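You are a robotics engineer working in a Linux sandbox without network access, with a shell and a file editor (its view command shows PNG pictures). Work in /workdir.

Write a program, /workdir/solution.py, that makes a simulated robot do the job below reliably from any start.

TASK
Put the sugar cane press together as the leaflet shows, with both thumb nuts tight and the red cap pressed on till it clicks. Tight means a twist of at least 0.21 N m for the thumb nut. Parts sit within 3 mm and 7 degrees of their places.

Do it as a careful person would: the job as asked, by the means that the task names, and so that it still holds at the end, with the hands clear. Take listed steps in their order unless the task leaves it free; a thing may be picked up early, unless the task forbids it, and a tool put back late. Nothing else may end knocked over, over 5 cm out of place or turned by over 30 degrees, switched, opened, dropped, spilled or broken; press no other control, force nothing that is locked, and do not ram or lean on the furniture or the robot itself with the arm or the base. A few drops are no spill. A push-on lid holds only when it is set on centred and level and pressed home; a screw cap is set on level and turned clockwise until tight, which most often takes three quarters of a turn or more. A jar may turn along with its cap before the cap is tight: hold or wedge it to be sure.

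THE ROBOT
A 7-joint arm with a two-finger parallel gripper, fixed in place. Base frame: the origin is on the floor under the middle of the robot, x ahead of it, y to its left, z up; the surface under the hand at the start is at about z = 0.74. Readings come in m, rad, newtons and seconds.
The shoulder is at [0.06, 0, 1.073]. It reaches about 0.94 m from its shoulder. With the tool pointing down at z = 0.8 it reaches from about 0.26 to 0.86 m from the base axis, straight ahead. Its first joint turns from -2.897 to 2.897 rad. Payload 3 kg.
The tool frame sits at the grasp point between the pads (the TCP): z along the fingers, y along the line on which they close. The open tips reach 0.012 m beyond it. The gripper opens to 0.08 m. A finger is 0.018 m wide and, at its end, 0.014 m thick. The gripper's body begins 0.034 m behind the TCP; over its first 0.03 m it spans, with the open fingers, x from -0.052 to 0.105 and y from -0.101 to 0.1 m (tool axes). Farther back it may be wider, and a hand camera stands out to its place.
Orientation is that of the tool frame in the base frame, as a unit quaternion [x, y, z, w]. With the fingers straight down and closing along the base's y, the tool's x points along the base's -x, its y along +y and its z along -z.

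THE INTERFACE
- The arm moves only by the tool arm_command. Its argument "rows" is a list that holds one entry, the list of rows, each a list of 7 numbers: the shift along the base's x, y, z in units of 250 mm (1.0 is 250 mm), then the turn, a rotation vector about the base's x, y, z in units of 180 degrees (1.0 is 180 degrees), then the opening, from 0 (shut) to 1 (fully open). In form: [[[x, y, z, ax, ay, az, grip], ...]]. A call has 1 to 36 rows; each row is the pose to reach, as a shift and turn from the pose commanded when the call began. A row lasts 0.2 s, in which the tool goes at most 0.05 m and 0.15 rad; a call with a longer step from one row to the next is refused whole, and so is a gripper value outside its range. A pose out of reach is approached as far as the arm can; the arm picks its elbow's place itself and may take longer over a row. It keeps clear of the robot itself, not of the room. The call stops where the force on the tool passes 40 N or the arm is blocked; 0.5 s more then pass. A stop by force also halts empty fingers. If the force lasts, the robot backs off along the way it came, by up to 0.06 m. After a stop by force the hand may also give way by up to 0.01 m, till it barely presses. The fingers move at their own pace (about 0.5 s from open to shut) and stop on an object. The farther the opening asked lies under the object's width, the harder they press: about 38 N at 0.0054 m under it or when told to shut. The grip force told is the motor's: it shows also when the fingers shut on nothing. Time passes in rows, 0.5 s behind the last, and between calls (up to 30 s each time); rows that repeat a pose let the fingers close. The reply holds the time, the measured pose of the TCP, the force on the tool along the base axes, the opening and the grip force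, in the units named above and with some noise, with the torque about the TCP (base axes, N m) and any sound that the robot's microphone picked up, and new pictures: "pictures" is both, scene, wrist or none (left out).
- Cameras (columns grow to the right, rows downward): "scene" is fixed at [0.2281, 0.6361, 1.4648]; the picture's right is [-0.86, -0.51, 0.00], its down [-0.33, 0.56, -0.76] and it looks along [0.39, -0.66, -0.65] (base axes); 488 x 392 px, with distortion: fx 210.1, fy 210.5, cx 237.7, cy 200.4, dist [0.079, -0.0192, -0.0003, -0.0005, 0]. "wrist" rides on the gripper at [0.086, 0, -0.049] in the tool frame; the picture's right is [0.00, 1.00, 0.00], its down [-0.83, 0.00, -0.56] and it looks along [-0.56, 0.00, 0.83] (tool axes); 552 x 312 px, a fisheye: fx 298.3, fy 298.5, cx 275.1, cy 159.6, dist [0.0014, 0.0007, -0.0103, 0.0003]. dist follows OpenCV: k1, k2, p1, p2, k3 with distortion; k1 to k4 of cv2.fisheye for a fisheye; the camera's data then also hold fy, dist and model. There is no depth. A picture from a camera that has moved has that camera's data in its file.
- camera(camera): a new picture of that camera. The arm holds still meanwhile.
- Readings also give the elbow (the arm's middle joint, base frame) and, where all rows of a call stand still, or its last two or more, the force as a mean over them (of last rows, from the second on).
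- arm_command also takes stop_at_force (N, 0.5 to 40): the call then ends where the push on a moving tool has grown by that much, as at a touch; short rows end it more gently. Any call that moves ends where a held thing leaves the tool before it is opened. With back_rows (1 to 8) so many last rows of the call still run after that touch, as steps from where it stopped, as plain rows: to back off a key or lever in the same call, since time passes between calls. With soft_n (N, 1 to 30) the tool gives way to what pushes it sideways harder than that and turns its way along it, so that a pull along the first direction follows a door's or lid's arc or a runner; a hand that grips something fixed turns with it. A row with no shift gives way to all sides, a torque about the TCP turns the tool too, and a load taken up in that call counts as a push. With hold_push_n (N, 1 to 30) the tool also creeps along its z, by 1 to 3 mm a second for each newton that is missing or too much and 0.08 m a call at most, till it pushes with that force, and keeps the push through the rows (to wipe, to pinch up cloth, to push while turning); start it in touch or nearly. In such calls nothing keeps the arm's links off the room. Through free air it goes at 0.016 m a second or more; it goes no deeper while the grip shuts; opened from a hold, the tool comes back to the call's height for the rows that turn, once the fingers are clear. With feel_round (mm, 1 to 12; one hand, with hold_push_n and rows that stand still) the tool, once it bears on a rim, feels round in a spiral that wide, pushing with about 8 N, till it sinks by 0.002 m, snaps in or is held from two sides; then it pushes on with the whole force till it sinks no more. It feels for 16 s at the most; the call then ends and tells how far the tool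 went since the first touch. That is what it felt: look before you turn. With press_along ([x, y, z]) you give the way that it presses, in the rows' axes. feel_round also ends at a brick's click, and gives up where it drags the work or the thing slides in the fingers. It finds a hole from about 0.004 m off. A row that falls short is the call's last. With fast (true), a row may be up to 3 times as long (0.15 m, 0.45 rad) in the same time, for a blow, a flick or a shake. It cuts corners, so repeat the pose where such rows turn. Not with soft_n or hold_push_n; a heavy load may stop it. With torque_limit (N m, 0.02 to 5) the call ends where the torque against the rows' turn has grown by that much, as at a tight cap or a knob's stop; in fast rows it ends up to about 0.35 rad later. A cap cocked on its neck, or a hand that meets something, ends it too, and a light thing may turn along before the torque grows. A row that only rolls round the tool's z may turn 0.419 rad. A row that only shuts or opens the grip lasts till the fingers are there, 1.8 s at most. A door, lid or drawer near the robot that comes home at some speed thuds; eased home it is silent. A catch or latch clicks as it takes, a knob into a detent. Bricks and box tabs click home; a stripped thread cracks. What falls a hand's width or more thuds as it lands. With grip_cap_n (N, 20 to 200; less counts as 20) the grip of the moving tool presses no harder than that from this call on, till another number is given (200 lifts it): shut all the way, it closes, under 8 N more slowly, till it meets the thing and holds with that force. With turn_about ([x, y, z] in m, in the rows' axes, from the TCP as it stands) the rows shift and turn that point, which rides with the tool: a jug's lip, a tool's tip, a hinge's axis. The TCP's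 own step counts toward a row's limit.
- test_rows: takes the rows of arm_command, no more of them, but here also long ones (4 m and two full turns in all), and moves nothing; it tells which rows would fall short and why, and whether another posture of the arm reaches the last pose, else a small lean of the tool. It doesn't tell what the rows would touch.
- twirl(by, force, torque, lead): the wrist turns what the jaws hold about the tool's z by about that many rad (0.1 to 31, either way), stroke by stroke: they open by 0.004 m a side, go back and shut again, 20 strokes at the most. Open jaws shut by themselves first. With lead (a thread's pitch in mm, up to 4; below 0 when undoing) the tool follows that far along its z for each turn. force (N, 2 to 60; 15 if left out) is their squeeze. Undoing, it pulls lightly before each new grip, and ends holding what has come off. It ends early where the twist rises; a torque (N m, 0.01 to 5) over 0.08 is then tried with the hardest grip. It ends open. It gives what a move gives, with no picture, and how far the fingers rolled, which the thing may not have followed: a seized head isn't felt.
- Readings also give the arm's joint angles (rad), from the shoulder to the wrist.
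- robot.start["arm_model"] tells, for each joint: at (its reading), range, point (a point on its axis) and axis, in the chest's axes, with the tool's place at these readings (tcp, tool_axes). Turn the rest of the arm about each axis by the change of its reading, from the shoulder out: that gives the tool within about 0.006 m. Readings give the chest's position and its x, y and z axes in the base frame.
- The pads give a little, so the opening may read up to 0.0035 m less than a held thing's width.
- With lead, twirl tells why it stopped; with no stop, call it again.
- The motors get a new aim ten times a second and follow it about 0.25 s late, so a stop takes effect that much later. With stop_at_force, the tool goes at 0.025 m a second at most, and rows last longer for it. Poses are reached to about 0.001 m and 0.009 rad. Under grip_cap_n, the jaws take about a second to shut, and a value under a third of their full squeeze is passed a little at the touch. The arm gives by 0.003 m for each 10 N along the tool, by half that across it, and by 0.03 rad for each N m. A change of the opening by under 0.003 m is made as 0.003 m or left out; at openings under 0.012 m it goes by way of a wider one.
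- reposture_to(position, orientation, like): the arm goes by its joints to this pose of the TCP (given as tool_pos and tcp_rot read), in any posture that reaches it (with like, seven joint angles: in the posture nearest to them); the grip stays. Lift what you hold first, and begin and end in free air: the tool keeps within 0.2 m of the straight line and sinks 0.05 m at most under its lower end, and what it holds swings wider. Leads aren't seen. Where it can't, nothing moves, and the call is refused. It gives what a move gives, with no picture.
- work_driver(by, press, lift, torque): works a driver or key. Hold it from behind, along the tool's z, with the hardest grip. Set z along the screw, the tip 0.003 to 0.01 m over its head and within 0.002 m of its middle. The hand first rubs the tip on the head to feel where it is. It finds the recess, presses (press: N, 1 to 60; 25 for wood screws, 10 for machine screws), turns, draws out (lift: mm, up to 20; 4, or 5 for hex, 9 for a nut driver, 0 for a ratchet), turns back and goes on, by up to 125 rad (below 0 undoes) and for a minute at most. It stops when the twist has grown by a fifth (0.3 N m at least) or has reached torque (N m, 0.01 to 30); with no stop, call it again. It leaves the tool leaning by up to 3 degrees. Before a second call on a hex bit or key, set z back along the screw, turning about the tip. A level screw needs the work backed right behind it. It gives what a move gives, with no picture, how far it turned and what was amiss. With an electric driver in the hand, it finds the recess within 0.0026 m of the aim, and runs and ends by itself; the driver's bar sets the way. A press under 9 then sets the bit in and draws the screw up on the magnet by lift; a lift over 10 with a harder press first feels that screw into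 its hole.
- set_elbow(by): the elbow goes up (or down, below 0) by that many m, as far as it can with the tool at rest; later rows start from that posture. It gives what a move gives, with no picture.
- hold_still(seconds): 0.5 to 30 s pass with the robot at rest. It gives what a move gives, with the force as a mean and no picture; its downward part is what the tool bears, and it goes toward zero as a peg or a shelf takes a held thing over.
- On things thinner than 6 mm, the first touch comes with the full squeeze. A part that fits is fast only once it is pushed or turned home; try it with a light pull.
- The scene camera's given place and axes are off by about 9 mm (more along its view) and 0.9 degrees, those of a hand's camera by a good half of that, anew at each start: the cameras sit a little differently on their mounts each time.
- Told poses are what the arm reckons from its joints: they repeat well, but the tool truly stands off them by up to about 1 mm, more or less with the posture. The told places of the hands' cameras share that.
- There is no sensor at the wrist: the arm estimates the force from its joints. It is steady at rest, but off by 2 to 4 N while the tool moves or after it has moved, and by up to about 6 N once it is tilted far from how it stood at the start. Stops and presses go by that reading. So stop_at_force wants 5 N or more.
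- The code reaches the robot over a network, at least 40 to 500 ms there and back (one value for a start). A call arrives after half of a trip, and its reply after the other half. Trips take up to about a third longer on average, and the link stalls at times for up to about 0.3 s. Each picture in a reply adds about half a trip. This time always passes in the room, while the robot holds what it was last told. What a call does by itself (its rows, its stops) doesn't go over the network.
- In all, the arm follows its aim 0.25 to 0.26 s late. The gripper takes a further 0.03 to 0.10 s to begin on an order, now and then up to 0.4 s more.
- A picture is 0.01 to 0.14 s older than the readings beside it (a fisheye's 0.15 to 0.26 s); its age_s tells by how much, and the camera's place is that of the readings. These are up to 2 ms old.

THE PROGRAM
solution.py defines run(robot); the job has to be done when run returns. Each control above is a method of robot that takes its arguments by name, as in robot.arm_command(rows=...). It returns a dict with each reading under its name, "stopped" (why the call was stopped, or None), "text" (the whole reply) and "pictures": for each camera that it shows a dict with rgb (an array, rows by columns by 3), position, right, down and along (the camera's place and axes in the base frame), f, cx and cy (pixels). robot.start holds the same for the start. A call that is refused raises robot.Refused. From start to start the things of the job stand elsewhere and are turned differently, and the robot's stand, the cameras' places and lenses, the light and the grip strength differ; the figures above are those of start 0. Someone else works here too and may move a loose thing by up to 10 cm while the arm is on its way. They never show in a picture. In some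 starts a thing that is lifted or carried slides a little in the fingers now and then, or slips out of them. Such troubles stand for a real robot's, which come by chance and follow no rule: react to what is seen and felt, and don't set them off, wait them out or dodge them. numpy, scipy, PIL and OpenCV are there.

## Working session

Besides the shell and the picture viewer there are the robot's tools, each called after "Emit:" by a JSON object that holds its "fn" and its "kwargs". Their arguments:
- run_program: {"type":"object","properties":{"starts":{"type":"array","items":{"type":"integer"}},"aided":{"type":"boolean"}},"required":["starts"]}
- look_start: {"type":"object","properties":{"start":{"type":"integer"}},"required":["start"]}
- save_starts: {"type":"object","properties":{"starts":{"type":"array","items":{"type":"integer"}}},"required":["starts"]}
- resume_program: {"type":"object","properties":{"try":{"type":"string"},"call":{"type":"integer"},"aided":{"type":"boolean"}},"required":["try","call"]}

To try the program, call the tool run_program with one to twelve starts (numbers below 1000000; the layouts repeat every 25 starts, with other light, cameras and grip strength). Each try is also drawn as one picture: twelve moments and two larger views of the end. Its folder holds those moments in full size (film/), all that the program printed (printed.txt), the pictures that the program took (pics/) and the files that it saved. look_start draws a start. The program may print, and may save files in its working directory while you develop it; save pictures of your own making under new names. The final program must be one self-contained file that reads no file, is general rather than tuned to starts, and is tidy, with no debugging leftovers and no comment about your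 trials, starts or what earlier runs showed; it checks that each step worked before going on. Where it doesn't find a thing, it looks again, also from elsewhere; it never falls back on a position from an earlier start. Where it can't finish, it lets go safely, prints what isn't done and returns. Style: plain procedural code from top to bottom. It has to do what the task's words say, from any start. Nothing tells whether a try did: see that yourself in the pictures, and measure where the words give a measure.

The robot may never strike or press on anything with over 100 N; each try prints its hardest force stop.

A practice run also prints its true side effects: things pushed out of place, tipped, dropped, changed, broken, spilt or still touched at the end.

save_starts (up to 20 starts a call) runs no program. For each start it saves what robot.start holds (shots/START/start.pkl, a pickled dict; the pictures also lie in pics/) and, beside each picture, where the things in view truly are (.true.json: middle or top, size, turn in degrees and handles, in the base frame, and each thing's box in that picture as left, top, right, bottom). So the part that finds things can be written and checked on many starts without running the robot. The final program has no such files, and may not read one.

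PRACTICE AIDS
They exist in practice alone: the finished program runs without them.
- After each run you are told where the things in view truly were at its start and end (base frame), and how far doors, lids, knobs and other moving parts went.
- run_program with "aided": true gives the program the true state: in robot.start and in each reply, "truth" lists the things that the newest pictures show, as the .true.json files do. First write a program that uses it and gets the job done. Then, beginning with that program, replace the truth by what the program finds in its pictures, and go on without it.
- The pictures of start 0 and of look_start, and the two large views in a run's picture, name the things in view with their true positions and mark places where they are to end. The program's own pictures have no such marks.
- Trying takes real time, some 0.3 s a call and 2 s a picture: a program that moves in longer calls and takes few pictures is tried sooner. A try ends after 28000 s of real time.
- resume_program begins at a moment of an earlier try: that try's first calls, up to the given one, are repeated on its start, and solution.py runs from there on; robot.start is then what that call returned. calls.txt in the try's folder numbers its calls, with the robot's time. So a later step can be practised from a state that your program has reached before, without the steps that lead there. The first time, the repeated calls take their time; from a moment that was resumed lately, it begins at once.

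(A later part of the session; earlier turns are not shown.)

```bash
cd /workdir && cat src/d_find.py src/e_motion.py
```

```text
# ---------------------------------------------------------------- finding things by colour
# Colours are logarithms relative to the bench's wood: red over green, green over blue, brightness.

COLOURS = {
    "wood": ((-0.09, 0.09), (-0.13, 0.15), (-9, 9)),
    "green": ((-0.9, -0.38), (-0.27, 0.05), (-9, 0.3)),
    "red": ((0.45, 9), (-9, 0.1), (-9, 9)),
    "brass": ((-0.17, 0.12), (0.22, 9), (-9, 9)),
    "brown": ((0.1, 0.5), (-0.02, 9), (-9, 9)),
    "grey": ((-0.38, -0.08), (-9, -0.15), (-1.0, 9)),
    "black": ((-0.36, 0.2), (-9, 0.15), (-9, -0.7)),
    "dark": ((-9, 9), (-9, 9), (-9, -0.6)),
    "steel": ((-0.38, -0.08), (-9, -0.15), (-9, 9)),
}
CELL = 2.5 * MM


def disc(inner, outer, x=0.0):
    grid = np.mgrid[-outer:outer + 0.1, -outer:outer + 0.1].reshape(2, -1).T
    radius = np.linalg.norm(grid, axis=1)
    return grid[(radius >= inner) & (radius <= outer)] + (x, 0)


def patch(half_x, half_y, x=0.0, y=0.0):
    return np.mgrid[-half_x:half_x + 0.1:1.5, -half_y:half_y + 0.1:1.5].reshape(2, -1).T + (x, y)


def border(half_x, half_y, x=0.0):
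    return np.vstack([frame(half_x + d, half_y + d, 0, 1.5)[:, :2] for d in (0, 2, 4, 6)]) + (x, 0)


def roller_looks(band):
    standing = [("brown", z, disc(0, 18), disc(30, 38)) for z in (32, 58)] + [(band, 73, disc(19, 23), None, 4)]
    lying = [("brown", 24, patch(20, 17), np.vstack([patch(20, 3, 0, y) for y in (-32, 32)]))]
    lying += [(band, 36, patch(2, 14, x), patch(2, 14, 0.65 * x), 3) for x in (-27, 27)]
    return [([STANDING], (1, 1), standing), ([LYING, (0, -np.pi / 2, 0)], (180, 7.5), lying)]


STANDING, LYING, OVERTURNED = (0, 0, 0), (0, np.pi / 2, 0), (0, np.pi, 0)
ANY_WAY_UP = [STANDING, OVERTURNED, LYING]
# How each kind may look: the ways it may rest, the turns to try (span and step in degrees), and its marks.
# A mark: colour, height, where it shows, where it does not, and a gain for faint marks.
LOOKS = {
    "base": [([STANDING], (360, 3), [("green", 24, border(95, 50), border(112, 67), 1.3),
                                     ("green", 20, patch(12, 8, 0, -76), patch(12, 8, 0, 76), 1.5)])],
    "leaflet": [([STANDING], (360, 3), [("grey", 3, patch(205, 12, 0, -74), patch(205, 8, 0, -102))]
                 + [("wood", 0, patch(12, 12, x, -84), None, 1.3) for x in (-232, 232)])],
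    "holder": [([STANDING], (180, 3), [("wood", 26, np.vstack([disc(10, 30, x) for x in (-40, 40)]), None)]
                + [("dark", 26, disc(0, 4, x), disc(10, 14, x), 1.5) for x in (-40, 40)])],
    "drive roller": roller_looks("red"),
    "short roller": roller_looks("steel"),
    "plate": [([STANDING], (180, 5), [("green", 10, patch(94, 17), border(103, 26))])],
    "crank": [([STANDING], (360, 6), [("green", 8, np.vstack([disc(5, 11), patch(26, 6, 38)]), border(50, 18, 34), 1.3),
                                      ("brown", 40, disc(0, 7, 85), disc(18, 24, 85), 1.3)])],
    "gear": [(ANY_WAY_UP[:2], (1, 1), [("steel", 12, disc(7, 21), disc(32, 40)), ("steel", 12, disc(17, 21), None)])],
    "sleeve": [([STANDING], (1, 1), [("grey", 72, disc(7, 10), disc(0, 3), 1.3),
                                     ("grey", 72, disc(7, 10), disc(14, 19), 2)]),
               ([LYING], (180, 10), [("grey", 15, patch(32, 6), patch(32, 4, 0, y)) for y in (-21, 21)]
                + [("grey", 15, patch(32, 6), patch(4, 6, x)) for x in (-48, 48)])],
    "bush": [(ANY_WAY_UP, (1, 1), [("brass", 17, disc(6, 12), disc(19, 27))])],
    "nut": [(ANY_WAY_UP, (1, 1), [("black", 12, disc(0, 12), disc(20, 27))])],
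    "cap": [(ANY_WAY_UP, (1, 1), [("red", 11, disc(0, 9), disc(16, 22))])],
}


def learn_wood(views, base):
    around = carry(base, frame(135, 100, 0)[:, :3] * MM)
    colours = [sample(view["rgb"], project(view, around)[None])[0] for view in views]
    state["wood"] = np.median(np.vstack(colours), axis=0)


def colour_maps(view):
    """How much each pixel is of each colour; 'clear' is 0 where the fingers show."""
    if "colours" not in view:
        red, green, blue = np.moveaxis(np.log((view["rgb"] + 4) / (state["wood"] + 4)), -1, 0)
        clear = np.zeros(red.shape, np.float32)
        clear[2:-2, 2:-2] = 1
        corners = np.vstack([frame(13, 16, z, 8)[:, :3] + (0, y, 0) for z, y in ((14, 13), (-20, 15))]) * MM
        for _, finger in view["fingers"]:
            cv2.fillConvexPoly(clear, cv2.convexHull(project(view, carry(finger, corners)).astype(np.int32)), 0)
        view["colours"] = {"clear": clear}
        for name, limits in COLOURS.items():
            depth = np.min([np.minimum(value - low, high - value)
                            for value, (low, high) in zip((red - green, green - blue, green), limits)], axis=0)
            view["colours"][name] = (np.clip(0.5 + depth / 0.08, 0, 1) * clear).astype(np.float32)
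    return view["colours"]


def slice_at(area, z, colour):
    """A colour on the level z millimetres over the bench, as a mean over the area's pictures."""
    if (z, colour) not in area["slices"]:
        coarse = cv2.resize(area["grid"], None, fx=0.2, fy=0.2)
        points = np.dstack([coarse, np.full(coarse.shape[:2], TABLE + z * MM)])
        total = seen = 0
        for view in area["views"]:
            pixels = cv2.resize(project(view, points).astype(np.float32), area["grid"].shape[1::-1])
            total = total + sample(colour_maps(view)[colour], pixels)
            seen = seen + sample(colour_maps(view)["clear"], pixels)
        area["slices"][z, colour] = total / np.maximum(seen, 0.5)
    return area["slices"][z, colour]


def area_of(views, centre, half):
    steps = CELL * np.arange(-5 * (half // (5 * CELL)), 5 * (half // (5 * CELL)))
    return {"views": views, "slices": {}, "grid": np.dstack(np.meshgrid(centre[0] + steps, centre[1] + steps))}


def stencil(shows, lacks, yaw):
    groups = [(shows, 1.0)] + ([] if lacks is None else [(lacks, -1.0)])
    reach = int(max(np.linalg.norm(points, axis=1).max() for points, _ in groups) * MM / CELL) + 2
    kernel = np.zeros((2 * reach + 1, 2 * reach + 1), np.float32)
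    for points, sign in groups:
        cells = np.rint(points @ pose_of(yaw=yaw)[:2, :2].T * MM / CELL).astype(int) + reach
        np.add.at(kernel, (cells[:, 1], cells[:, 0]), sign / len(points))
    return kernel


def candidates(area, turns, marks, count):
    """The places in the area that show the marks best, as (score, pose)."""
    best = np.full(area["grid"].shape[:2], -1.0, np.float32)
    turn = np.zeros_like(best)
    for yaw in np.arange(0, *turns) * DEG:
        scores = np.minimum([cv2.filter2D(slice_at(area, z, colour), -1, stencil(shows, lacks, yaw),
                                          borderType=cv2.BORDER_CONSTANT) * (gain[0] if gain else 1)
                             for colour, z, shows, lacks, *gain in marks], 1)
        score = np.sqrt(np.maximum(scores.min(0), 0) * np.maximum(scores.mean(0), 0))
        turn[score > best] = yaw
        best = np.maximum(best, score)
    best[np.abs(np.linalg.norm(area["grid"], axis=2) - 0.72) > 0.43] = -1
    found = []
    while len(found) < count and best.max() > 0.15:
        row, column = np.unravel_index(best.argmax(), best.shape)
        found.append((float(best[row, column]), pose_of(*area["grid"][row, column], TABLE, turn[row, column])))
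        cv2.circle(best, (int(column), int(row)), int(0.022 / CELL), -1, -1)
    return found


# ---------------------------------------------------------------- telling things by their edges

def neighbours(thing):
    return [other for other in state["things"]
            if other is not thing and other is not state["held"] and gap(other["pose"], thing["pose"]) < 0.35]


def views_of(point, views, count):
    """The nearest pictures that show the point."""
    shown = [view for view in views if within(view, project(view, point), 15)
             and sample(colour_maps(view)["clear"], project(view, point)[None, None])[0, 0] > 0.5]
    return sorted(shown, key=lambda view: distance_to(view, point))[:count]


def fit_resting(thing, views, reaches, others):
    """Fits a thing's place and turn on its support; sets how well its edges agree."""
    spin = 0.2 * (thing["kind"] not in ("bush", "sleeve", "nut", "cap") or abs(thing["pose"][2, 2]) < 0.98)
    thing["pose"], thing["agree"] = fit(
        SHAPES[thing["kind"]], thing["pose"], views, (10 * MM, 10 * MM, 0, 0, 0, spin), reaches,
        [(SHAPES[other["kind"]], other["pose"]) for other in others], inverse(thing["pose"]) @ pose_of(*middle_of(thing)))
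    return thing


def clashes(thing, others):
    points = points_of(thing)
    return any(inside(other, points, 1.5 * MM).mean() > 0.05 for other in others)


def levels_at(place, others):
    """The heights of the broad tops that a thing at the place may rest on."""
    tops = {other["pose"][2, 3] + solid[5] for other in others if other["kind"] in ("base", "holder", "plate")
            for solid in SHAPES[other["kind"]]["solids"] if min(solid[2:4]) > 0.015
            and (np.abs(carry(inverse(other["pose"]), place[:3, 3])[:2] - solid[:2]) < solid[2:4]).all()}
    return sorted(tops) or [TABLE]


def recognise(kind, tilts, place, any_turn, views, others):
    """The thing of this kind, resting at about the place, that agrees best with the pictures; or None."""
    trials = []
    for level, tilt in product(levels_at(place, others), tilts):
        turns = range(0, 360, 30) if any_turn and tilt == LYING else [0]
        for turn in turns if kind != "gear" else (0, 10, 20):
            where = pose_of(*place[:2, 3], level, yaw_of(place) + turn * DEG)
            trials.append({"kind": kind, "pose": resting(kind, tilt, where)})
    trials = [fit_resting(trial, views, (6, 4, 2.5), others) for trial in trials if not clashes(trial, others)]
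    trials = [fit_resting(trial, views, (2.5, 1.5, 1.5), others)
              for trial in sorted(trials, key=lambda trial: -trial["agree"])[:3]]
    return max(trials, key=lambda trial: trial["agree"], default=None)


def sightings(area, kind, count):
    """What in the area may be things of the kind, each with a score for its colours and edges."""
    found = []
    for tilts, turns, marks in LOOKS[kind]:
        for score, place in candidates(area, turns, marks, count):
            views = views_of(place[:3, 3] + UP * marks[0][1] * MM, area["views"], 6 if kind == "leaflet" else 4)
            others = [] if kind == "base" else neighbours({"pose": place})
            thing = views and recognise(kind, tilts, place, turns[0] == 1, views, others)
            if thing:
                found.append({**thing, "score": thing["agree"] * score ** 0.3})
    return sorted(found, key=lambda thing: -thing["score"])


def find_square(thing, views):
    """Turns a standing roller or gear so that its square agrees with the pictures."""
    others = [(SHAPES[other["kind"]], other["pose"]) for other in neighbours(thing)]
    trials = [fit(SQUARES[thing["kind"]], thing["pose"] @ pose_of(yaw=turn * DEG), views,
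                  (0.5 * MM, 0.5 * MM, 0, 0, 0, 0.15), (2.5, 1.5, 1.2), others) for turn in range(-45, 45, 15)]
    pose = max(trials, key=lambda trial: trial[1])[0]
    thing["pose"] = thing["pose"] @ pose_of(yaw=wrap(yaw_of(pose) - yaw_of(thing["pose"]), np.pi / 2))

# ---------------------------------------------------------------- the arm's reach and the room it needs

class Trouble(Exception):
    """A step did not work out: why, and perhaps the place to look at."""


OPEN = 0.08
REACH = 0.717
# Boxes as least and greatest x, y, z in millimetres: the hand in the tool's axes, the arm at its wrist.
HAND = np.array([(-21, -101, -64, 21, 101, -34), (-29, -101, -104, 29, 101, -64),
                 (-53, -16, -95, -20, 16, -34), (68, -15, -72, 105, 15, -34),
                 (45, -7, -95, 70, 7, -55), (20, -7, -115, 45, 7, -75), (-48, -66, -160, 48, 66, -104)]) * MM
WRIST = np.array([(-50, -82, -58, 135, 82, 55)]) * MM
FOREARM = np.array([(-300, -120, -56, 55, 120, 90)]) * MM


def hand_at(point, heading, lean=0.0):
    """Fingers down, leaning toward the heading, which is the way the hand camera looks."""
    return pose_of(*point, heading) @ turned((0, np.pi - lean, 0))


def heading_of(tool):
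    return np.arctan2(-tool[0, 1], tool[1, 1])


def tilt_of(tool):
    """The tool's turn, in its own axes, away from pointing straight down."""
    return turn_between(np.eye(4), inverse(hand_at((0, 0, 0), heading_of(tool))) @ tool)


def roll_of(tool):
    """How far the last joint is from the middle of its range."""
    return wrap(heading_of(tool) - azimuth(tool[:3, 3] - state["shoulder"]) - 45 * DEG)


def wrist_of(tool):
    """The wrist's frame: x toward the hand's axis, z back along it."""
    axis = tool[:3, 2]
    flange = tool[:3, 3] - 0.207 * axis
    outward = (flange - state["shoulder"]) * (1, 1, 0)
    outward -= axis * (outward @ axis)
    outward /= np.linalg.norm(outward)
    wrist = np.eye(4)
    wrist[:3] = np.c_[outward, np.cross(outward, axis), -axis, flange - 0.088 * outward]
    return wrist


def spare_reach(tool):
    return REACH - np.linalg.norm(wrist_of(tool)[:3, 3] - state["shoulder"])


def spare_roll(tool):
    """A bent arm adds to the last joint's range by swinging its elbow."""
    lean = np.arccos(np.clip(-tool[2, 2], -1, 1))
    return 160 * DEG + 4 * max(spare_reach(tool), 0) - 0.5 * lean - abs(roll_of(tool))


def within_reach(tool):
    """The pose, drawn toward the robot as far as its reach asks."""
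    while spare_reach(tool) < 0 and tool[2, 3] < 1.5:
        inward = (state["shoulder"] - tool[:3, 3]) * (1, 1, 0)
        tool = shifted(tool, inward / np.linalg.norm(inward) * 2 * MM)
    return tool


def obstacles(*but):
    return np.vstack([np.zeros((0, 3))] + [points_of(thing) for thing in state["things"]
                                          if all(thing is not other for other in but)])


def box_gaps(boxes, pose, points):
    """The distances from the boxes, taken 3 mm wider, to the points within 50 mm and to the bench."""
    least, most = boxes[:, :3] - (3 * MM, 3 * MM, 0), boxes[:, 3:] + (3 * MM, 3 * MM, 0)
    local = carry(inverse(pose), points)
    local = local[((local > least.min(0) - 0.05) & (local < most.max(0) + 0.05)).all(1), None]
    outside = np.maximum(np.maximum(least - local, local - most), 0)
    return np.r_[np.linalg.norm(outside, axis=2).min(1), lowest(boxes, pose)]


def lowest(boxes, pose):
    """The height of the boxes' lowest corner over the bench."""
    return pose[2, 3] - TABLE + np.minimum(boxes[:, :3] * pose[2, :3], boxes[:, 3:] * pose[2, :3]).sum(1).min()


def finger_boxes(opening):
    boxes = FINGER["boxes"] + np.array([0, opening / 2, 0] * 2)
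    return np.vstack([boxes, boxes[:, [0, 4, 2, 3, 1, 5]] * [1, -1, 1, 1, -1, 1]])


def body_gaps(tool, points):
    """The gaps round the hand's body, the wrist and the forearm."""
    wrist = wrist_of(tool)
    way = wrist[:3, 3] - state["shoulder"]
    forearm = pose_of(*wrist[:3, 3], azimuth(way)) @ turned((0, -np.arcsin(way[2] / np.linalg.norm(way)), 0))
    return np.concatenate([box_gaps(boxes, pose, points)
                           for boxes, pose in ((HAND, tool), (WRIST, wrist), (FOREARM, forearm))])


def load():
    """The boxes of the fingers and of what they hold, each with its place in the tool's frame."""
    held = state["held"]
    return [(finger_boxes(max(state["grip"], state["width"])), np.eye(4))] + (
        [(SHAPES[held["kind"]]["boxes"], held["in hand"])] if held else [])


def room_at(tool, points):
    return min(body_gaps(tool, points).min(), *(box_gaps(boxes, tool @ place, points).min() for boxes, place in load()))


def in_the_clear(tool):
    """The pose, raised and drawn in as far as the things round it ask."""
    points, tool = obstacles(state["held"]), within_reach(tool)
    while room_at(tool, points) < 0.015 and tool[2, 3] < 1.25:
        tool = within_reach(shifted(tool, UP * 0.015))
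    return tool


# ---------------------------------------------------------------- moving

def note(reply):
    tool = pose_of(*reply["tool_pos"])
    tool[:3, :3] = Rotation.from_quat(reply["tcp_rot"]).as_matrix()
    state.update(tool=tool, width=reply["gripper_width"], roll=state["mid roll"] - reply["joint angles"][6])
    state["clicked"] |= "snap" in str(reply.get("heard")) or "click" in str(reply.get("heard"))
    return reply


def send(poses, **options):
    now = state["tool"]
    rows = [[*(pose[:3, 3] - now[:3, 3]) / 0.25, *turn_between(now, pose) / np.pi, state["grip"] / OPEN]
            for pose in poses]
    return note(state["robot"].arm_command(rows=[np.array(rows).tolist()], **options))


def between(a, b, step=0.04, turn_step=0.125):
    """Poses on the straight way from a to b."""
    shift, turn = b[:3, 3] - a[:3, 3], turn_between(a, b)
    count = int(max(np.linalg.norm(shift) / step, np.linalg.norm(turn) / turn_step)) + 1
    poses = [turned(turn * k / count) @ a for k in range(1, count + 1)]
    for k, pose in enumerate(poses, 1):
        pose[:3, 3] = a[:3, 3] + shift * k / count
    return poses


def glide(path, step=0.04, **options):
    """Goes through the poses; returns why it was stopped, or None."""
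    rows = [row for a, b in zip([state["tool"], *path], path) for row in between(a, b, step)]
    for first in range(0, len(rows), 22):
        reply = send(rows[first:first + 22], **options)
        if reply["stopped"]:
            return reply["stopped"]
    return None


def move(*path, step=0.04, **options):
    """A move through free air."""
    stopped = glide(path, step, **options)
    if stopped or np.linalg.norm(state["tool"][:3, 3] - path[-1][:3, 3]) > 8 * MM:
        raise Trouble(f"a move fell short ({stopped})")


def rest(**options):
    return send([state["tool"]] * 2, **options)


def settle(goal):
    """Comes down to the pose as closely as the arm can; its joints stick in very small moves."""
    move(goal, goal, step=0.015)
    for _ in range(2):
        if np.linalg.norm(goal[:2, 3] - state["tool"][:2, 3]) < 0.55 * MM:
            break
        aim = shifted(goal, 0.3 * (state["tool"][:3, 3] - goal[:3, 3]))
        move(shifted(aim, UP * 2 * MM), aim, aim)


def set_grip(opening):
    state["grip"] = min(opening, OPEN)
    rest()


def look():
    reply = rest(pictures="wrist")
    return view_from(reply["pictures"]["wrist"], state["tool"], state["width"])


def sweep(a, b):
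    """Poses from a to b that go round the robot and turn the hand through the side that it can."""
    def polar(tool):
        way = tool[:3, 3] - state["shoulder"]
        return np.array([np.hypot(*way[:2]), azimuth(way), way[2], roll_of(tool), *tilt_of(tool)])

    start, end = polar(a), polar(b)
    if abs(start[3]) > 140 * DEG:
        start[3] += 2 * np.pi * round((state["roll"] - start[3]) / (2 * np.pi))
    if abs(end[3]) > 172 * DEG:
        end[3] = start[3] + wrap(end[3] - start[3]) if abs(start[3]) > 90 * DEG else end[3]
    change = end - start
    count = int(max(np.linalg.norm(change[:3] * (1, start[0] + max(change[0], 0), 1)) / 0.038,
                    np.hypot(change[1] + change[3], np.linalg.norm(change[4:])) / 0.12)) + 1
    poses = []
    for k in range(1, count + 1):
        radius, angle, z, roll, *tilt = start + change * k / count
        point = state["shoulder"] + (radius * np.cos(angle), radius * np.sin(angle), z)
        poses.append(hand_at(point, angle + roll + 45 * DEG) @ turned(tilt))
    return poses


def travel(goal):
    """Goes up, across and down to the goal, at the least height that clears everything."""
    start, points = state["tool"], obstacles(state["held"])
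    over = 0.04 if state["held"] else 0.16

    def raised(tool, height):
        rise = height - min(lowest(boxes, tool @ place) for boxes, place in load())
        return [within_reach(pose) for pose in between(tool, shifted(tool, UP * rise))] if rise > 0 else []

    needed = min(0.017, 0.9 * room_at(start, points), 0.9 * room_at(goal, points))
    for height in np.arange(over if gap(start, goal) > 0.12 else 0, 0.5, 0.02):
        up, down = [start, *raised(start, height)], [goal, *raised(goal, height)]
        across = [within_reach(pose) for pose in sweep(up[-1], down[-1])]
        if all(room_at(pose, points) >= needed for pose in across):
            break
    move(*up[1:], *across[:-1], *down[::-1])


def look_at(point, heading, distance):
    """A picture with the point over its middle, or from as near to that as the arm can go."""
    tool = hand_at((0, 0, 0), heading)
    travel(in_the_clear(shifted(tool, point - carry(tool @ state["camera"], (0, -0.2 * distance, distance)))))
    return look()
```

```bash
cd /workdir && cat src/f_survey.py src/g_handle.py
```

```text
# ---------------------------------------------------------------- the survey

COUNTS = {"leaflet": 1, "holder": 1, "drive roller": 1, "short roller": 1, "plate": 1, "crank": 1,
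          "gear": 2, "sleeve": 2, "bush": 2, "nut": 2, "cap": 1}
SURE = 0.42


def look_from(angle, radius, z, lean):
    state["grip"] = 0 if state["held"] else OPEN
    move(*sweep(state["tool"], hand_at((radius * np.cos(angle), radius * np.sin(angle), z), angle, lean * DEG)))
    return look()


def look_over(middle, angles=(-44, -22, 0, 22, 44)):
    """Pictures of the near, the middle and the far bench, at angles round the given direction."""
    rings = [(0.48, 1.08, -26), (0.68, 1.08, -20), (0.68, 1.1, 5)]
    return [look_from(middle + angle * DEG, *ring) for k, angle in enumerate(angles) for ring in rings[::(-1) ** k]]


def look_round(base):
    """Four close pictures of the base, each with the hand turned another way."""
    views = []
    for turn, z, back, side in ((180, 0.2, 0, 0), (90, 0.25, 0.03, 0.08), (0, 0.19, 0.02, -0.04), (-90, 0.21, 0.04, 0.05)):
        heading = azimuth(base[:2, 3]) + turn * DEG
        move(*sweep(state["tool"], hand_at(carry(pose_of(*base[:2, 3], TABLE, heading), (-back, side, z)), heading)))
        views.append(look())
    return views


def look_about(point, distance):
    """Three pictures of a place from different sides."""
    point = np.r_[point[:2], TABLE + 0.02]
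    turns = (-45, 0, 45) if np.hypot(*point[:2]) > 0.78 else (-70, 30, 130)
    return [look_at(point, azimuth(point) + turn * DEG, distance) for turn in turns]


def first_survey():
    """Finds the base, calibrates the camera on it, and takes stock of the bench."""
    for lean, angle in product((-26, -12, -20), (0, -35, 35, 70, -70)):
        score, base, _ = spot_base(look_from(angle * DEG, 0.5, 1.1, lean))
        if score < 0.6:
            continue
        views = look_round(base)
        views += look_over(azimuth(base[:2, 3]))
        base = calibrate(views[::-1])
        if base is not None:
            break
    else:
        raise Trouble("the base is not in sight")
    views = [mounted(view, state["mount"]) for view in views]
    learn_wood(views[:4], base)
    state["base"] = {"kind": "base", "pose": base, "seat": np.eye(4)}
    state["things"] = [state["base"]]
    area = area_of(views, base[:2, 3], 0.64)
    bare = (slice_at(area, 0, "wood") > 0.3).astype(np.uint8)
    state["bench"] = area["grid"][::8, ::8], cv2.distanceTransform(bare, cv2.DIST_L2, 3)[::8, ::8] * CELL
    look_again(take_stock(area))


def missing(kind):
    return COUNTS[kind] - sum(thing["kind"] == kind for thing in state["things"])


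def forget(thing):
    state["things"] = [other for other in state["things"] if other is not thing]


def take_stock(area):
    """Adds the missing things that the area shows; returns the doubtful sightings of those still missing."""
    doubts = []
    for kind in filter(missing, COUNTS):
        for thing in sightings(area, kind, 3 + 2 * missing(kind)):
            if missing(kind) and not clashes(thing, neighbours(thing)):
                (state["things"] if thing["agree"] > SURE and thing["score"] > 0.3 else doubts).append(thing)
    return [thing for thing in doubts if missing(thing["kind"])]


def review(views, centre, half):
    """Forgets what is no longer in its place in the pictures, and takes stock there."""
    area = area_of(views, centre, half)
    if len(views_of(middle_of(state["base"]), views, 4)) > 1 and not measure_base(views):
        find_base(area)
    for thing in state["things"]:
        shown = views_of(middle_of(thing), views, 4)
        if "seat" not in thing and thing is not state["held"] and len(shown) > 1:
            if fit_resting({**thing}, shown, (3, 2, 1.5), neighbours(thing))["agree"] < 0.7 * SURE:
                forget(thing)
            elif thing["kind"] != "leaflet":
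                fit_resting(thing, shown, (3, 2, 1.5), neighbours(thing))
    return take_stock(area)


def search(point, distance=0.3):
    return review(look_about(point, distance), point, 0.22)


def look_again(doubts, angles=(-66, -50, -33, -11, 11, 33, 50, 66)):
    """While things are missing: closer looks at doubtful sightings, and the whole bench from new places."""
    for last_round in (False, True):
        doubts = sorted(doubts, key=lambda thing: -thing["score"])
        for k, thing in enumerate(doubts[:5]):
            if missing(thing["kind"]) and all(gap(thing["pose"], other["pose"]) > 0.08 for other in doubts[:k]):
                search(middle_of(thing))
        if last_round or not any(map(missing, COUNTS)):
            return
        base = state["base"]["pose"]
        doubts = review(look_over(azimuth(base[:2, 3]), angles), base[:2, 3], 0.75)


def place_base(pose):
    for thing in state["things"]:
        if "seat" in thing:
            thing["pose"] = pose @ thing["seat"]


def measure_base(views):
    """Follows small shifts of the base; tells whether the pictures show it there."""
    base = state["base"]
    others = [(SHAPES[other["kind"]], other["pose"]) for other in state["things"] if other is not base]
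    pose, agree = fit(SHAPES["base"], base["pose"], views_of(middle_of(base), views, 4) or views,
                      (0.7 * MM, 0.7 * MM, 0, 0, 0, 0.005), others=others)
    if agree > SURE:
        place_base(pose)
    return agree > SURE


def find_base(area):
    found = sightings(area, "base", 2)
    if found and found[0]["agree"] > 0.8 * SURE:
        place_base(found[0]["pose"])


# ---------------------------------------------------------------- choosing a grip
# In millimetres and degrees. Width: between the pads. Pads: the height of their middle on the part,
# for an upright and for a leaning hand. Turns: the hand's headings to the part. Alike: the turn after
# which the part fits its seat again. Rights: the tilt from which it rights itself. Shifts: places along it.

ROUND = range(0, 360, 10)
SQUARE = range(0, 360, 90)
GRIPS = {
    "bush": dict(width=28, pads=(19.5, 16), turns=ROUND, alike=10, rights=21),
    "short roller": dict(width=8, pads=(105, 108), turns=SQUARE, alike=90, rights=1),
    "drive roller": dict(width=8, pads=(111, 114), turns=SQUARE, alike=90, rights=1),
    "sleeve": dict(width=22, pads=(69.5, 62), turns=ROUND, alike=10, rights=11),
    "plate": dict(width=40, pads=(10.3, 10), turns=(0, 180), alike=180, rights=11, shifts=(0, -15, 15, -40, 40)),
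    "nut": dict(width=30, pads=(10.8, 10), turns=ROUND, alike=10, rights=26),
    "gear": dict(width=24, pads=(22, 25.5), turns=ROUND, alike=90, rights=21),
    "crank": dict(width=24, pads=(10.3, 10), turns=(0, -12, 12, -24, 24, 180), alike=360, rights=6),
    "cap": dict(width=22, pads=(10.3, 9), turns=ROUND, alike=10, rights=26),
}
LEANS = range(-55, 56, 5)
PAD = 3.4 * MM
MARGIN = 7 * MM


def strain(tool, opening, others, own):
    """How awkward a pose is, by what is near the hand and by the arm's limits; infinite where it won't do."""
    reach, roll = spare_reach(tool), spare_roll(tool)
    if min(reach, roll) < 0 or lowest(HAND, tool) < 2 * MM:
        return np.inf
    gaps = np.r_[box_gaps(finger_boxes(opening), tool, others), body_gaps(tool, np.vstack([others, own]))]
    if gaps.min() < 0.9 * MM:
        return np.inf
    return (np.log1p(np.exp(-gaps / (5 * MM)).sum()) + 2 * np.exp(-gaps.min() / (2 * MM)) + 5 * (1 + tool[2, 2])
            + 3 * np.exp(-reach / 0.012) + np.exp(-roll / 0.2) + (abs(roll_of(tool)) / np.pi) ** 4)


def near(points, pose):
    return points[np.linalg.norm(points[:, :2] - pose[:2, 3], axis=1) < 0.42]


def ways_to_take(thing, leans, *without):
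    """The grips on the part where it rests, as (strain, tool in the part's frame), easiest first."""
    grip, pose, own = GRIPS[thing["kind"]], thing["pose"], points_of(thing)
    width, others, ways = grip["width"] * MM, near(obstacles(thing, *without), pose), []
    for lean, shift, turn in product(leans, grip.get("shifts", (0,)), grip["turns"]):
        across = pose @ pose_of(yaw=turn * DEG)
        if abs(across[2, 1]) < 0.1:
            point = carry(pose, (shift * MM, 0, grip["pads"][lean != 0 or not upright(thing)] * MM))
            tool = hand_at(point, heading_of(across), lean * DEG) @ pose_of(z=-PAD)
            low = TABLE + lowest(finger_boxes(width), tool) - own[:, 2].min()
            tool = shifted(tool, UP * max(0, 1.3 * MM - low))
            ways.append((strain(tool, width + 2 * MARGIN, others, own) + abs(shift) / 8, inverse(pose) @ tool))
    return sorted((way for way in ways if way[0] < np.inf), key=lambda way: way[0])


def best_plan(thing, ways, places_for):
    """The easiest pair of a grip and a place for the part so gripped, or None."""
    form, opening = SHAPES[thing["kind"]], GRIPS[thing["kind"]]["width"] * MM + MARGIN
    others, known, best = obstacles(thing), {}, (np.inf, None)
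    for take, hand in ways:
        for extra, place in places_for(hand) if take < best[0] else ():
            key = (np.round(place @ hand, 4) + 0.0).tobytes()
            if key not in known and take + extra < best[0]:
                known[key] = strain(place @ hand, opening, near(others, place), carry(place, form["skin"]))
            if take + extra + known.get(key, np.inf) < best[0]:
                best = (take + extra + known[key], (hand, place))
    return best[1]


def plan_seating(thing, seat):
    """Rollers may go in from any grip; the other parts only from straight above."""
    roller = "roller" in thing["kind"]
    places = [(0, state["base"]["pose"] @ seat @ pose_of(yaw=spin * DEG))
              for spin in range(0, 360, GRIPS[thing["kind"]]["alike"])]
    ways = ways_to_take(thing, LEANS if roller else [0]) if roller or upright(thing) else []
    return best_plan(thing, ways, lambda hand: [place for place in places if (place[1] @ hand)[2, 2] < -0.55])


def free_spots(thing, away_from):
    """A few bare places on the bench in easy reach, the roomiest and nearest to the thing first."""
    grid, bare = state["bench"]
    usable = (np.abs(np.linalg.norm(grid, axis=2) - 0.63) < 0.14) & (bare > 0.03)
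    spots, points = grid[usable], obstacles(thing)[::3, :2]
    size = np.hypot(*(points_of(thing) - middle_of(thing))[:, :2].T).max() * upright(thing)
    room = np.minimum([np.linalg.norm(points - spot, axis=1).min() for spot in spots], 2 * bare[usable]) - size
    merit = np.minimum(room, 0.09) - 0.15 * np.linalg.norm(spots - middle_of(thing)[:2], axis=1)
    merit[room < 0.03] = -np.inf
    if away_from:
        merit[np.linalg.norm(spots - middle_of(away_from)[:2], axis=1) < 0.2] = -np.inf
    for _ in range(5):
        if merit.max() > -np.inf:
            spot = spots[merit.argmax()]
            merit[np.linalg.norm(spots - spot, axis=1) < 0.1] = -np.inf
            yield spot


def plan_setting_down(thing, ways, away_from=None):
    """Sets the part on a free spot so that it ends up standing; an overturned one first goes on its side."""
    form, rights = SHAPES[thing["kind"]], GRIPS[thing["kind"]]["rights"] * DEG
    wanted = np.pi / 2 if thing["pose"][2, 2] < -0.7 else 0

    def places_for(hand):
        poses = [hand_at((0, 0, 0), 0, lean * DEG) @ inverse(hand) for lean in LEANS]
        offs = [abs(np.arccos(np.clip(pose[2, 2], -1, 1)) - wanted) for pose in poses]
        for off, pose in zip(offs, poses):
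            if off < min(rights, 16 * DEG if wanted else rights):
                pose = shifted(pose, -np.r_[carry(pose, form["middle"])[:2], carry(pose, form["skin"])[:, 2].min()])
                yield from ((off / (5 * DEG), pose_of(*spot, TABLE, heading * DEG) @ pose) for heading in range(0, 360, 30))

    for spot in free_spots(thing, away_from):
        plan = best_plan(thing, ways[:60], places_for)
        if plan:
            return plan
    return None


# ---------------------------------------------------------------- picking up and setting down

def refine(thing, views):
    """Fits a part's place in close pictures; tells whether it is there."""
    trial = fit_resting({**thing}, views, (6, 4, 2.5, 1.5), neighbours(thing))
    if thing["kind"] in SQUARES and upright(thing):
        find_square(trial, views)
    fit_resting(trial, views, (2.5, 1.5, 1.5), neighbours(thing))
    if trial["agree"] > SURE:
        thing.update(trial)
    return trial["agree"] > SURE


def inspect(thing):
    """A close look at a part from the side that it is likely to be taken from."""
    point, ways = middle_of(thing), ways_to_take(thing, [0])
    heading = heading_of(thing["pose"] @ ways[0][1]) if ways and thing["kind"] in ("plate", "crank") else azimuth(point)
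    state["grip"] = OPEN
    thing["views"] = [look_at(point, heading, 0.18 + (point[2] - TABLE))]
    if not refine(thing, thing["views"]):
        forget(thing)
        raise Trouble(f"the {thing['kind']} is not where it was", point)


def pick(thing, hand):
    """Looks at the part once more on the way down, grips it and lifts it."""
    kind, width = thing["kind"], GRIPS[thing["kind"]]["width"] * MM
    goal, own = thing["pose"] @ hand, points_of(thing)
    top = own[np.linalg.norm(own[:, :2] - goal[:2, 3], axis=1) < 0.03, 2].max()
    over = max(top - TABLE - lowest(finger_boxes(width), goal), 0.012)
    state["grip"] = OPEN
    travel(in_the_clear(shifted(goal, UP * (over + 0.025))))
    before = {**thing}
    if not refine(thing, thing["views"] + [look()]) or gap(before["pose"], thing["pose"]) > 6 * MM:
        forget(thing)
        raise Trouble(f"the {kind} is not where it was", middle_of(thing))
    goal = thing["pose"] @ hand
    if len(GRIPS[kind]["turns"]) > 8 and upright(thing):
        goal = hand_at(goal[:3, 3], heading_of(before["pose"] @ hand)) @ turned(tilt_of(goal))
    state["grip"] = width + 2 * MARGIN
    settle(shifted(goal, UP * (over + 0.006)))
    move(goal, step=0.01, stop_at_force=8)
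    settle(goal)
    set_grip(0)
    if not holds(thing):
        forget(thing)
        raise Trouble(f"the {kind} is not between the pads", middle_of(thing))
    measure_grip(thing, hand, look())
    state["held"] = thing
    move(within_reach(shifted(state["tool"], UP * 0.02)), step=0.01)


def holds(thing):
    return abs(state["width"] + 0.7 * MM - GRIPS[thing["kind"]]["width"] * MM) < 2 * MM


def measure_grip(thing, hand, view):
    """How the part sits in the hand: where it was seen, as the pads have centred and squared it."""
    in_hand = inverse(view["tool"]) @ thing["pose"]
    pads = hand @ pose_of(z=PAD)
    thing["pivot"] = pose_of(*pads[:3, 3], heading_of(pads))
    if len(GRIPS[thing["kind"]]["turns"]) <= 4:
        in_hand = in_hand @ pose_of(yaw=wrap(heading_of(inverse(in_hand)) - heading_of(hand)))
    in_hand[1, 3] -= (in_hand @ thing["pivot"])[1, 3]
    spin = 0.05 * (thing["kind"] in ("gear", "crank"))
    pose, _ = fit(SHAPES[thing["kind"]], view["tool"] @ in_hand, [view],
                  (0.1 * MM, 0.3 * MM, 0, 0, 0, spin), pivot=thing["pivot"])
    thing["in hand"] = inverse(view["tool"]) @ pose
    thing["seen"], thing["agree"] = fit_in_hand(thing, view, thing["in hand"])


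def fit_in_hand(thing, view, in_hand):
    spin = 0.02 * (thing["kind"] in ("gear", "crank"))
    pose, agree = fit(SHAPES[thing["kind"]], view["tool"] @ in_hand, [view],
                      (0.7 * MM, 0.1 * MM, 2 * MM, 0, 0.03, spin), (5, 3, 2, 1.5), pivot=thing["pivot"])
    return inverse(view["tool"]) @ pose, agree


def measure_held(view):
    """Follows a slide of the part in the fingers by the change in how it shows."""
    thing = state["held"]
    if not holds(thing):
        raise Trouble(f"the {thing['kind']} has left the fingers")
    seen, agree = fit_in_hand(thing, view, thing["seen"])
    if agree < 0.75 * thing["agree"]:
        pivot = thing["pivot"]
        guesses = [thing["seen"] @ pivot @ turned((0, tilt * DEG, 0)) @ pose_of(z=-drop * MM) @ inverse(pivot)
                   for drop, tilt in product((0, 4, 8, 12), (0, -6, 6, -14, 14))]
        seen, agree = max((fit_in_hand(thing, view, guess) for guess in guesses), key=lambda trial: trial[1])
    points = SHAPES[thing["kind"]]["edges"][:, :3]
    before, after = [project(view, carry(view["tool"] @ pose, points)) for pose in (thing["seen"], seen)]
    if np.linalg.norm(after - before, axis=1)[within(view, before)].mean() > 1.5:
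        thing["in hand"] = seen @ inverse(thing["seen"]) @ thing["in hand"]
        thing["seen"], thing["agree"] = seen, agree
    thing["pose"] = view["tool"] @ thing["in hand"]


def let_go(thing, pose):
    set_grip(state["width"] + MARGIN + 2 * MM)
    state["held"], thing["pose"] = None, pose
    clear = points_of(thing)[:, 2].max() - state["tool"][2, 3] + 0.03
    move(within_reach(shifted(state["tool"], UP * max(clear, 0.05))), step=0.015)


def set_down(thing, place):
    travel(within_reach(shifted(place @ inverse(thing["in hand"]), UP * 0.03)))
    measure_held(look())
    goal = place @ inverse(thing["in hand"])
    settle(shifted(goal, UP * 0.012))
    glide([shifted(goal, -UP * 4 * MM)], step=0.004, stop_at_force=5)
    let_go(thing, place)
    if place[2, 2] < 0.9999:
        tilt = STANDING if place[2, 2] > 0.7 else LYING
        pose = resting(thing["kind"], tilt, pose_of(*middle_of(thing)[:2], TABLE, azimuth(place[:2, 2])))
        thing["pose"] = pose if tilt == LYING else pose_of(*place[:2, 3], TABLE, yaw_of(place))


def clear_way(thing):
    """Moves aside a part that stands in the way of taking this one."""
    loose = [other for other in neighbours(thing) if "seat" not in other and other["kind"] in GRIPS]
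    loose.sort(key=lambda other: (not ways_to_take(thing, LEANS, other), gap(other["pose"], thing["pose"])))
    for other in loose[:3]:
        if plan_setting_down(other, ways_to_take(other, LEANS), thing):
            inspect(other)
            plan = plan_setting_down(other, ways_to_take(other, LEANS), thing)
            if plan:
                pick(other, plan[0])
                return set_down(other, plan[1])
    raise Trouble(f"there is no way to take the {thing['kind']}")


def fetch(thing, seat):
    """Gets the part into the hand, held so that it can go into its seat; returns the seat as turned."""
    for _ in range(6):
        inspect(thing)
        plan = plan_seating(thing, seat)
        if plan:
            pick(thing, plan[0])
            return inverse(state["base"]["pose"]) @ plan[1]
        plan = plan_setting_down(thing, ways_to_take(thing, LEANS))
        if plan:
            pick(thing, plan[0])
            set_down(thing, plan[1])
        else:
            clear_way(thing)
    raise Trouble(f"there is no way to seat the {thing['kind']}")
```

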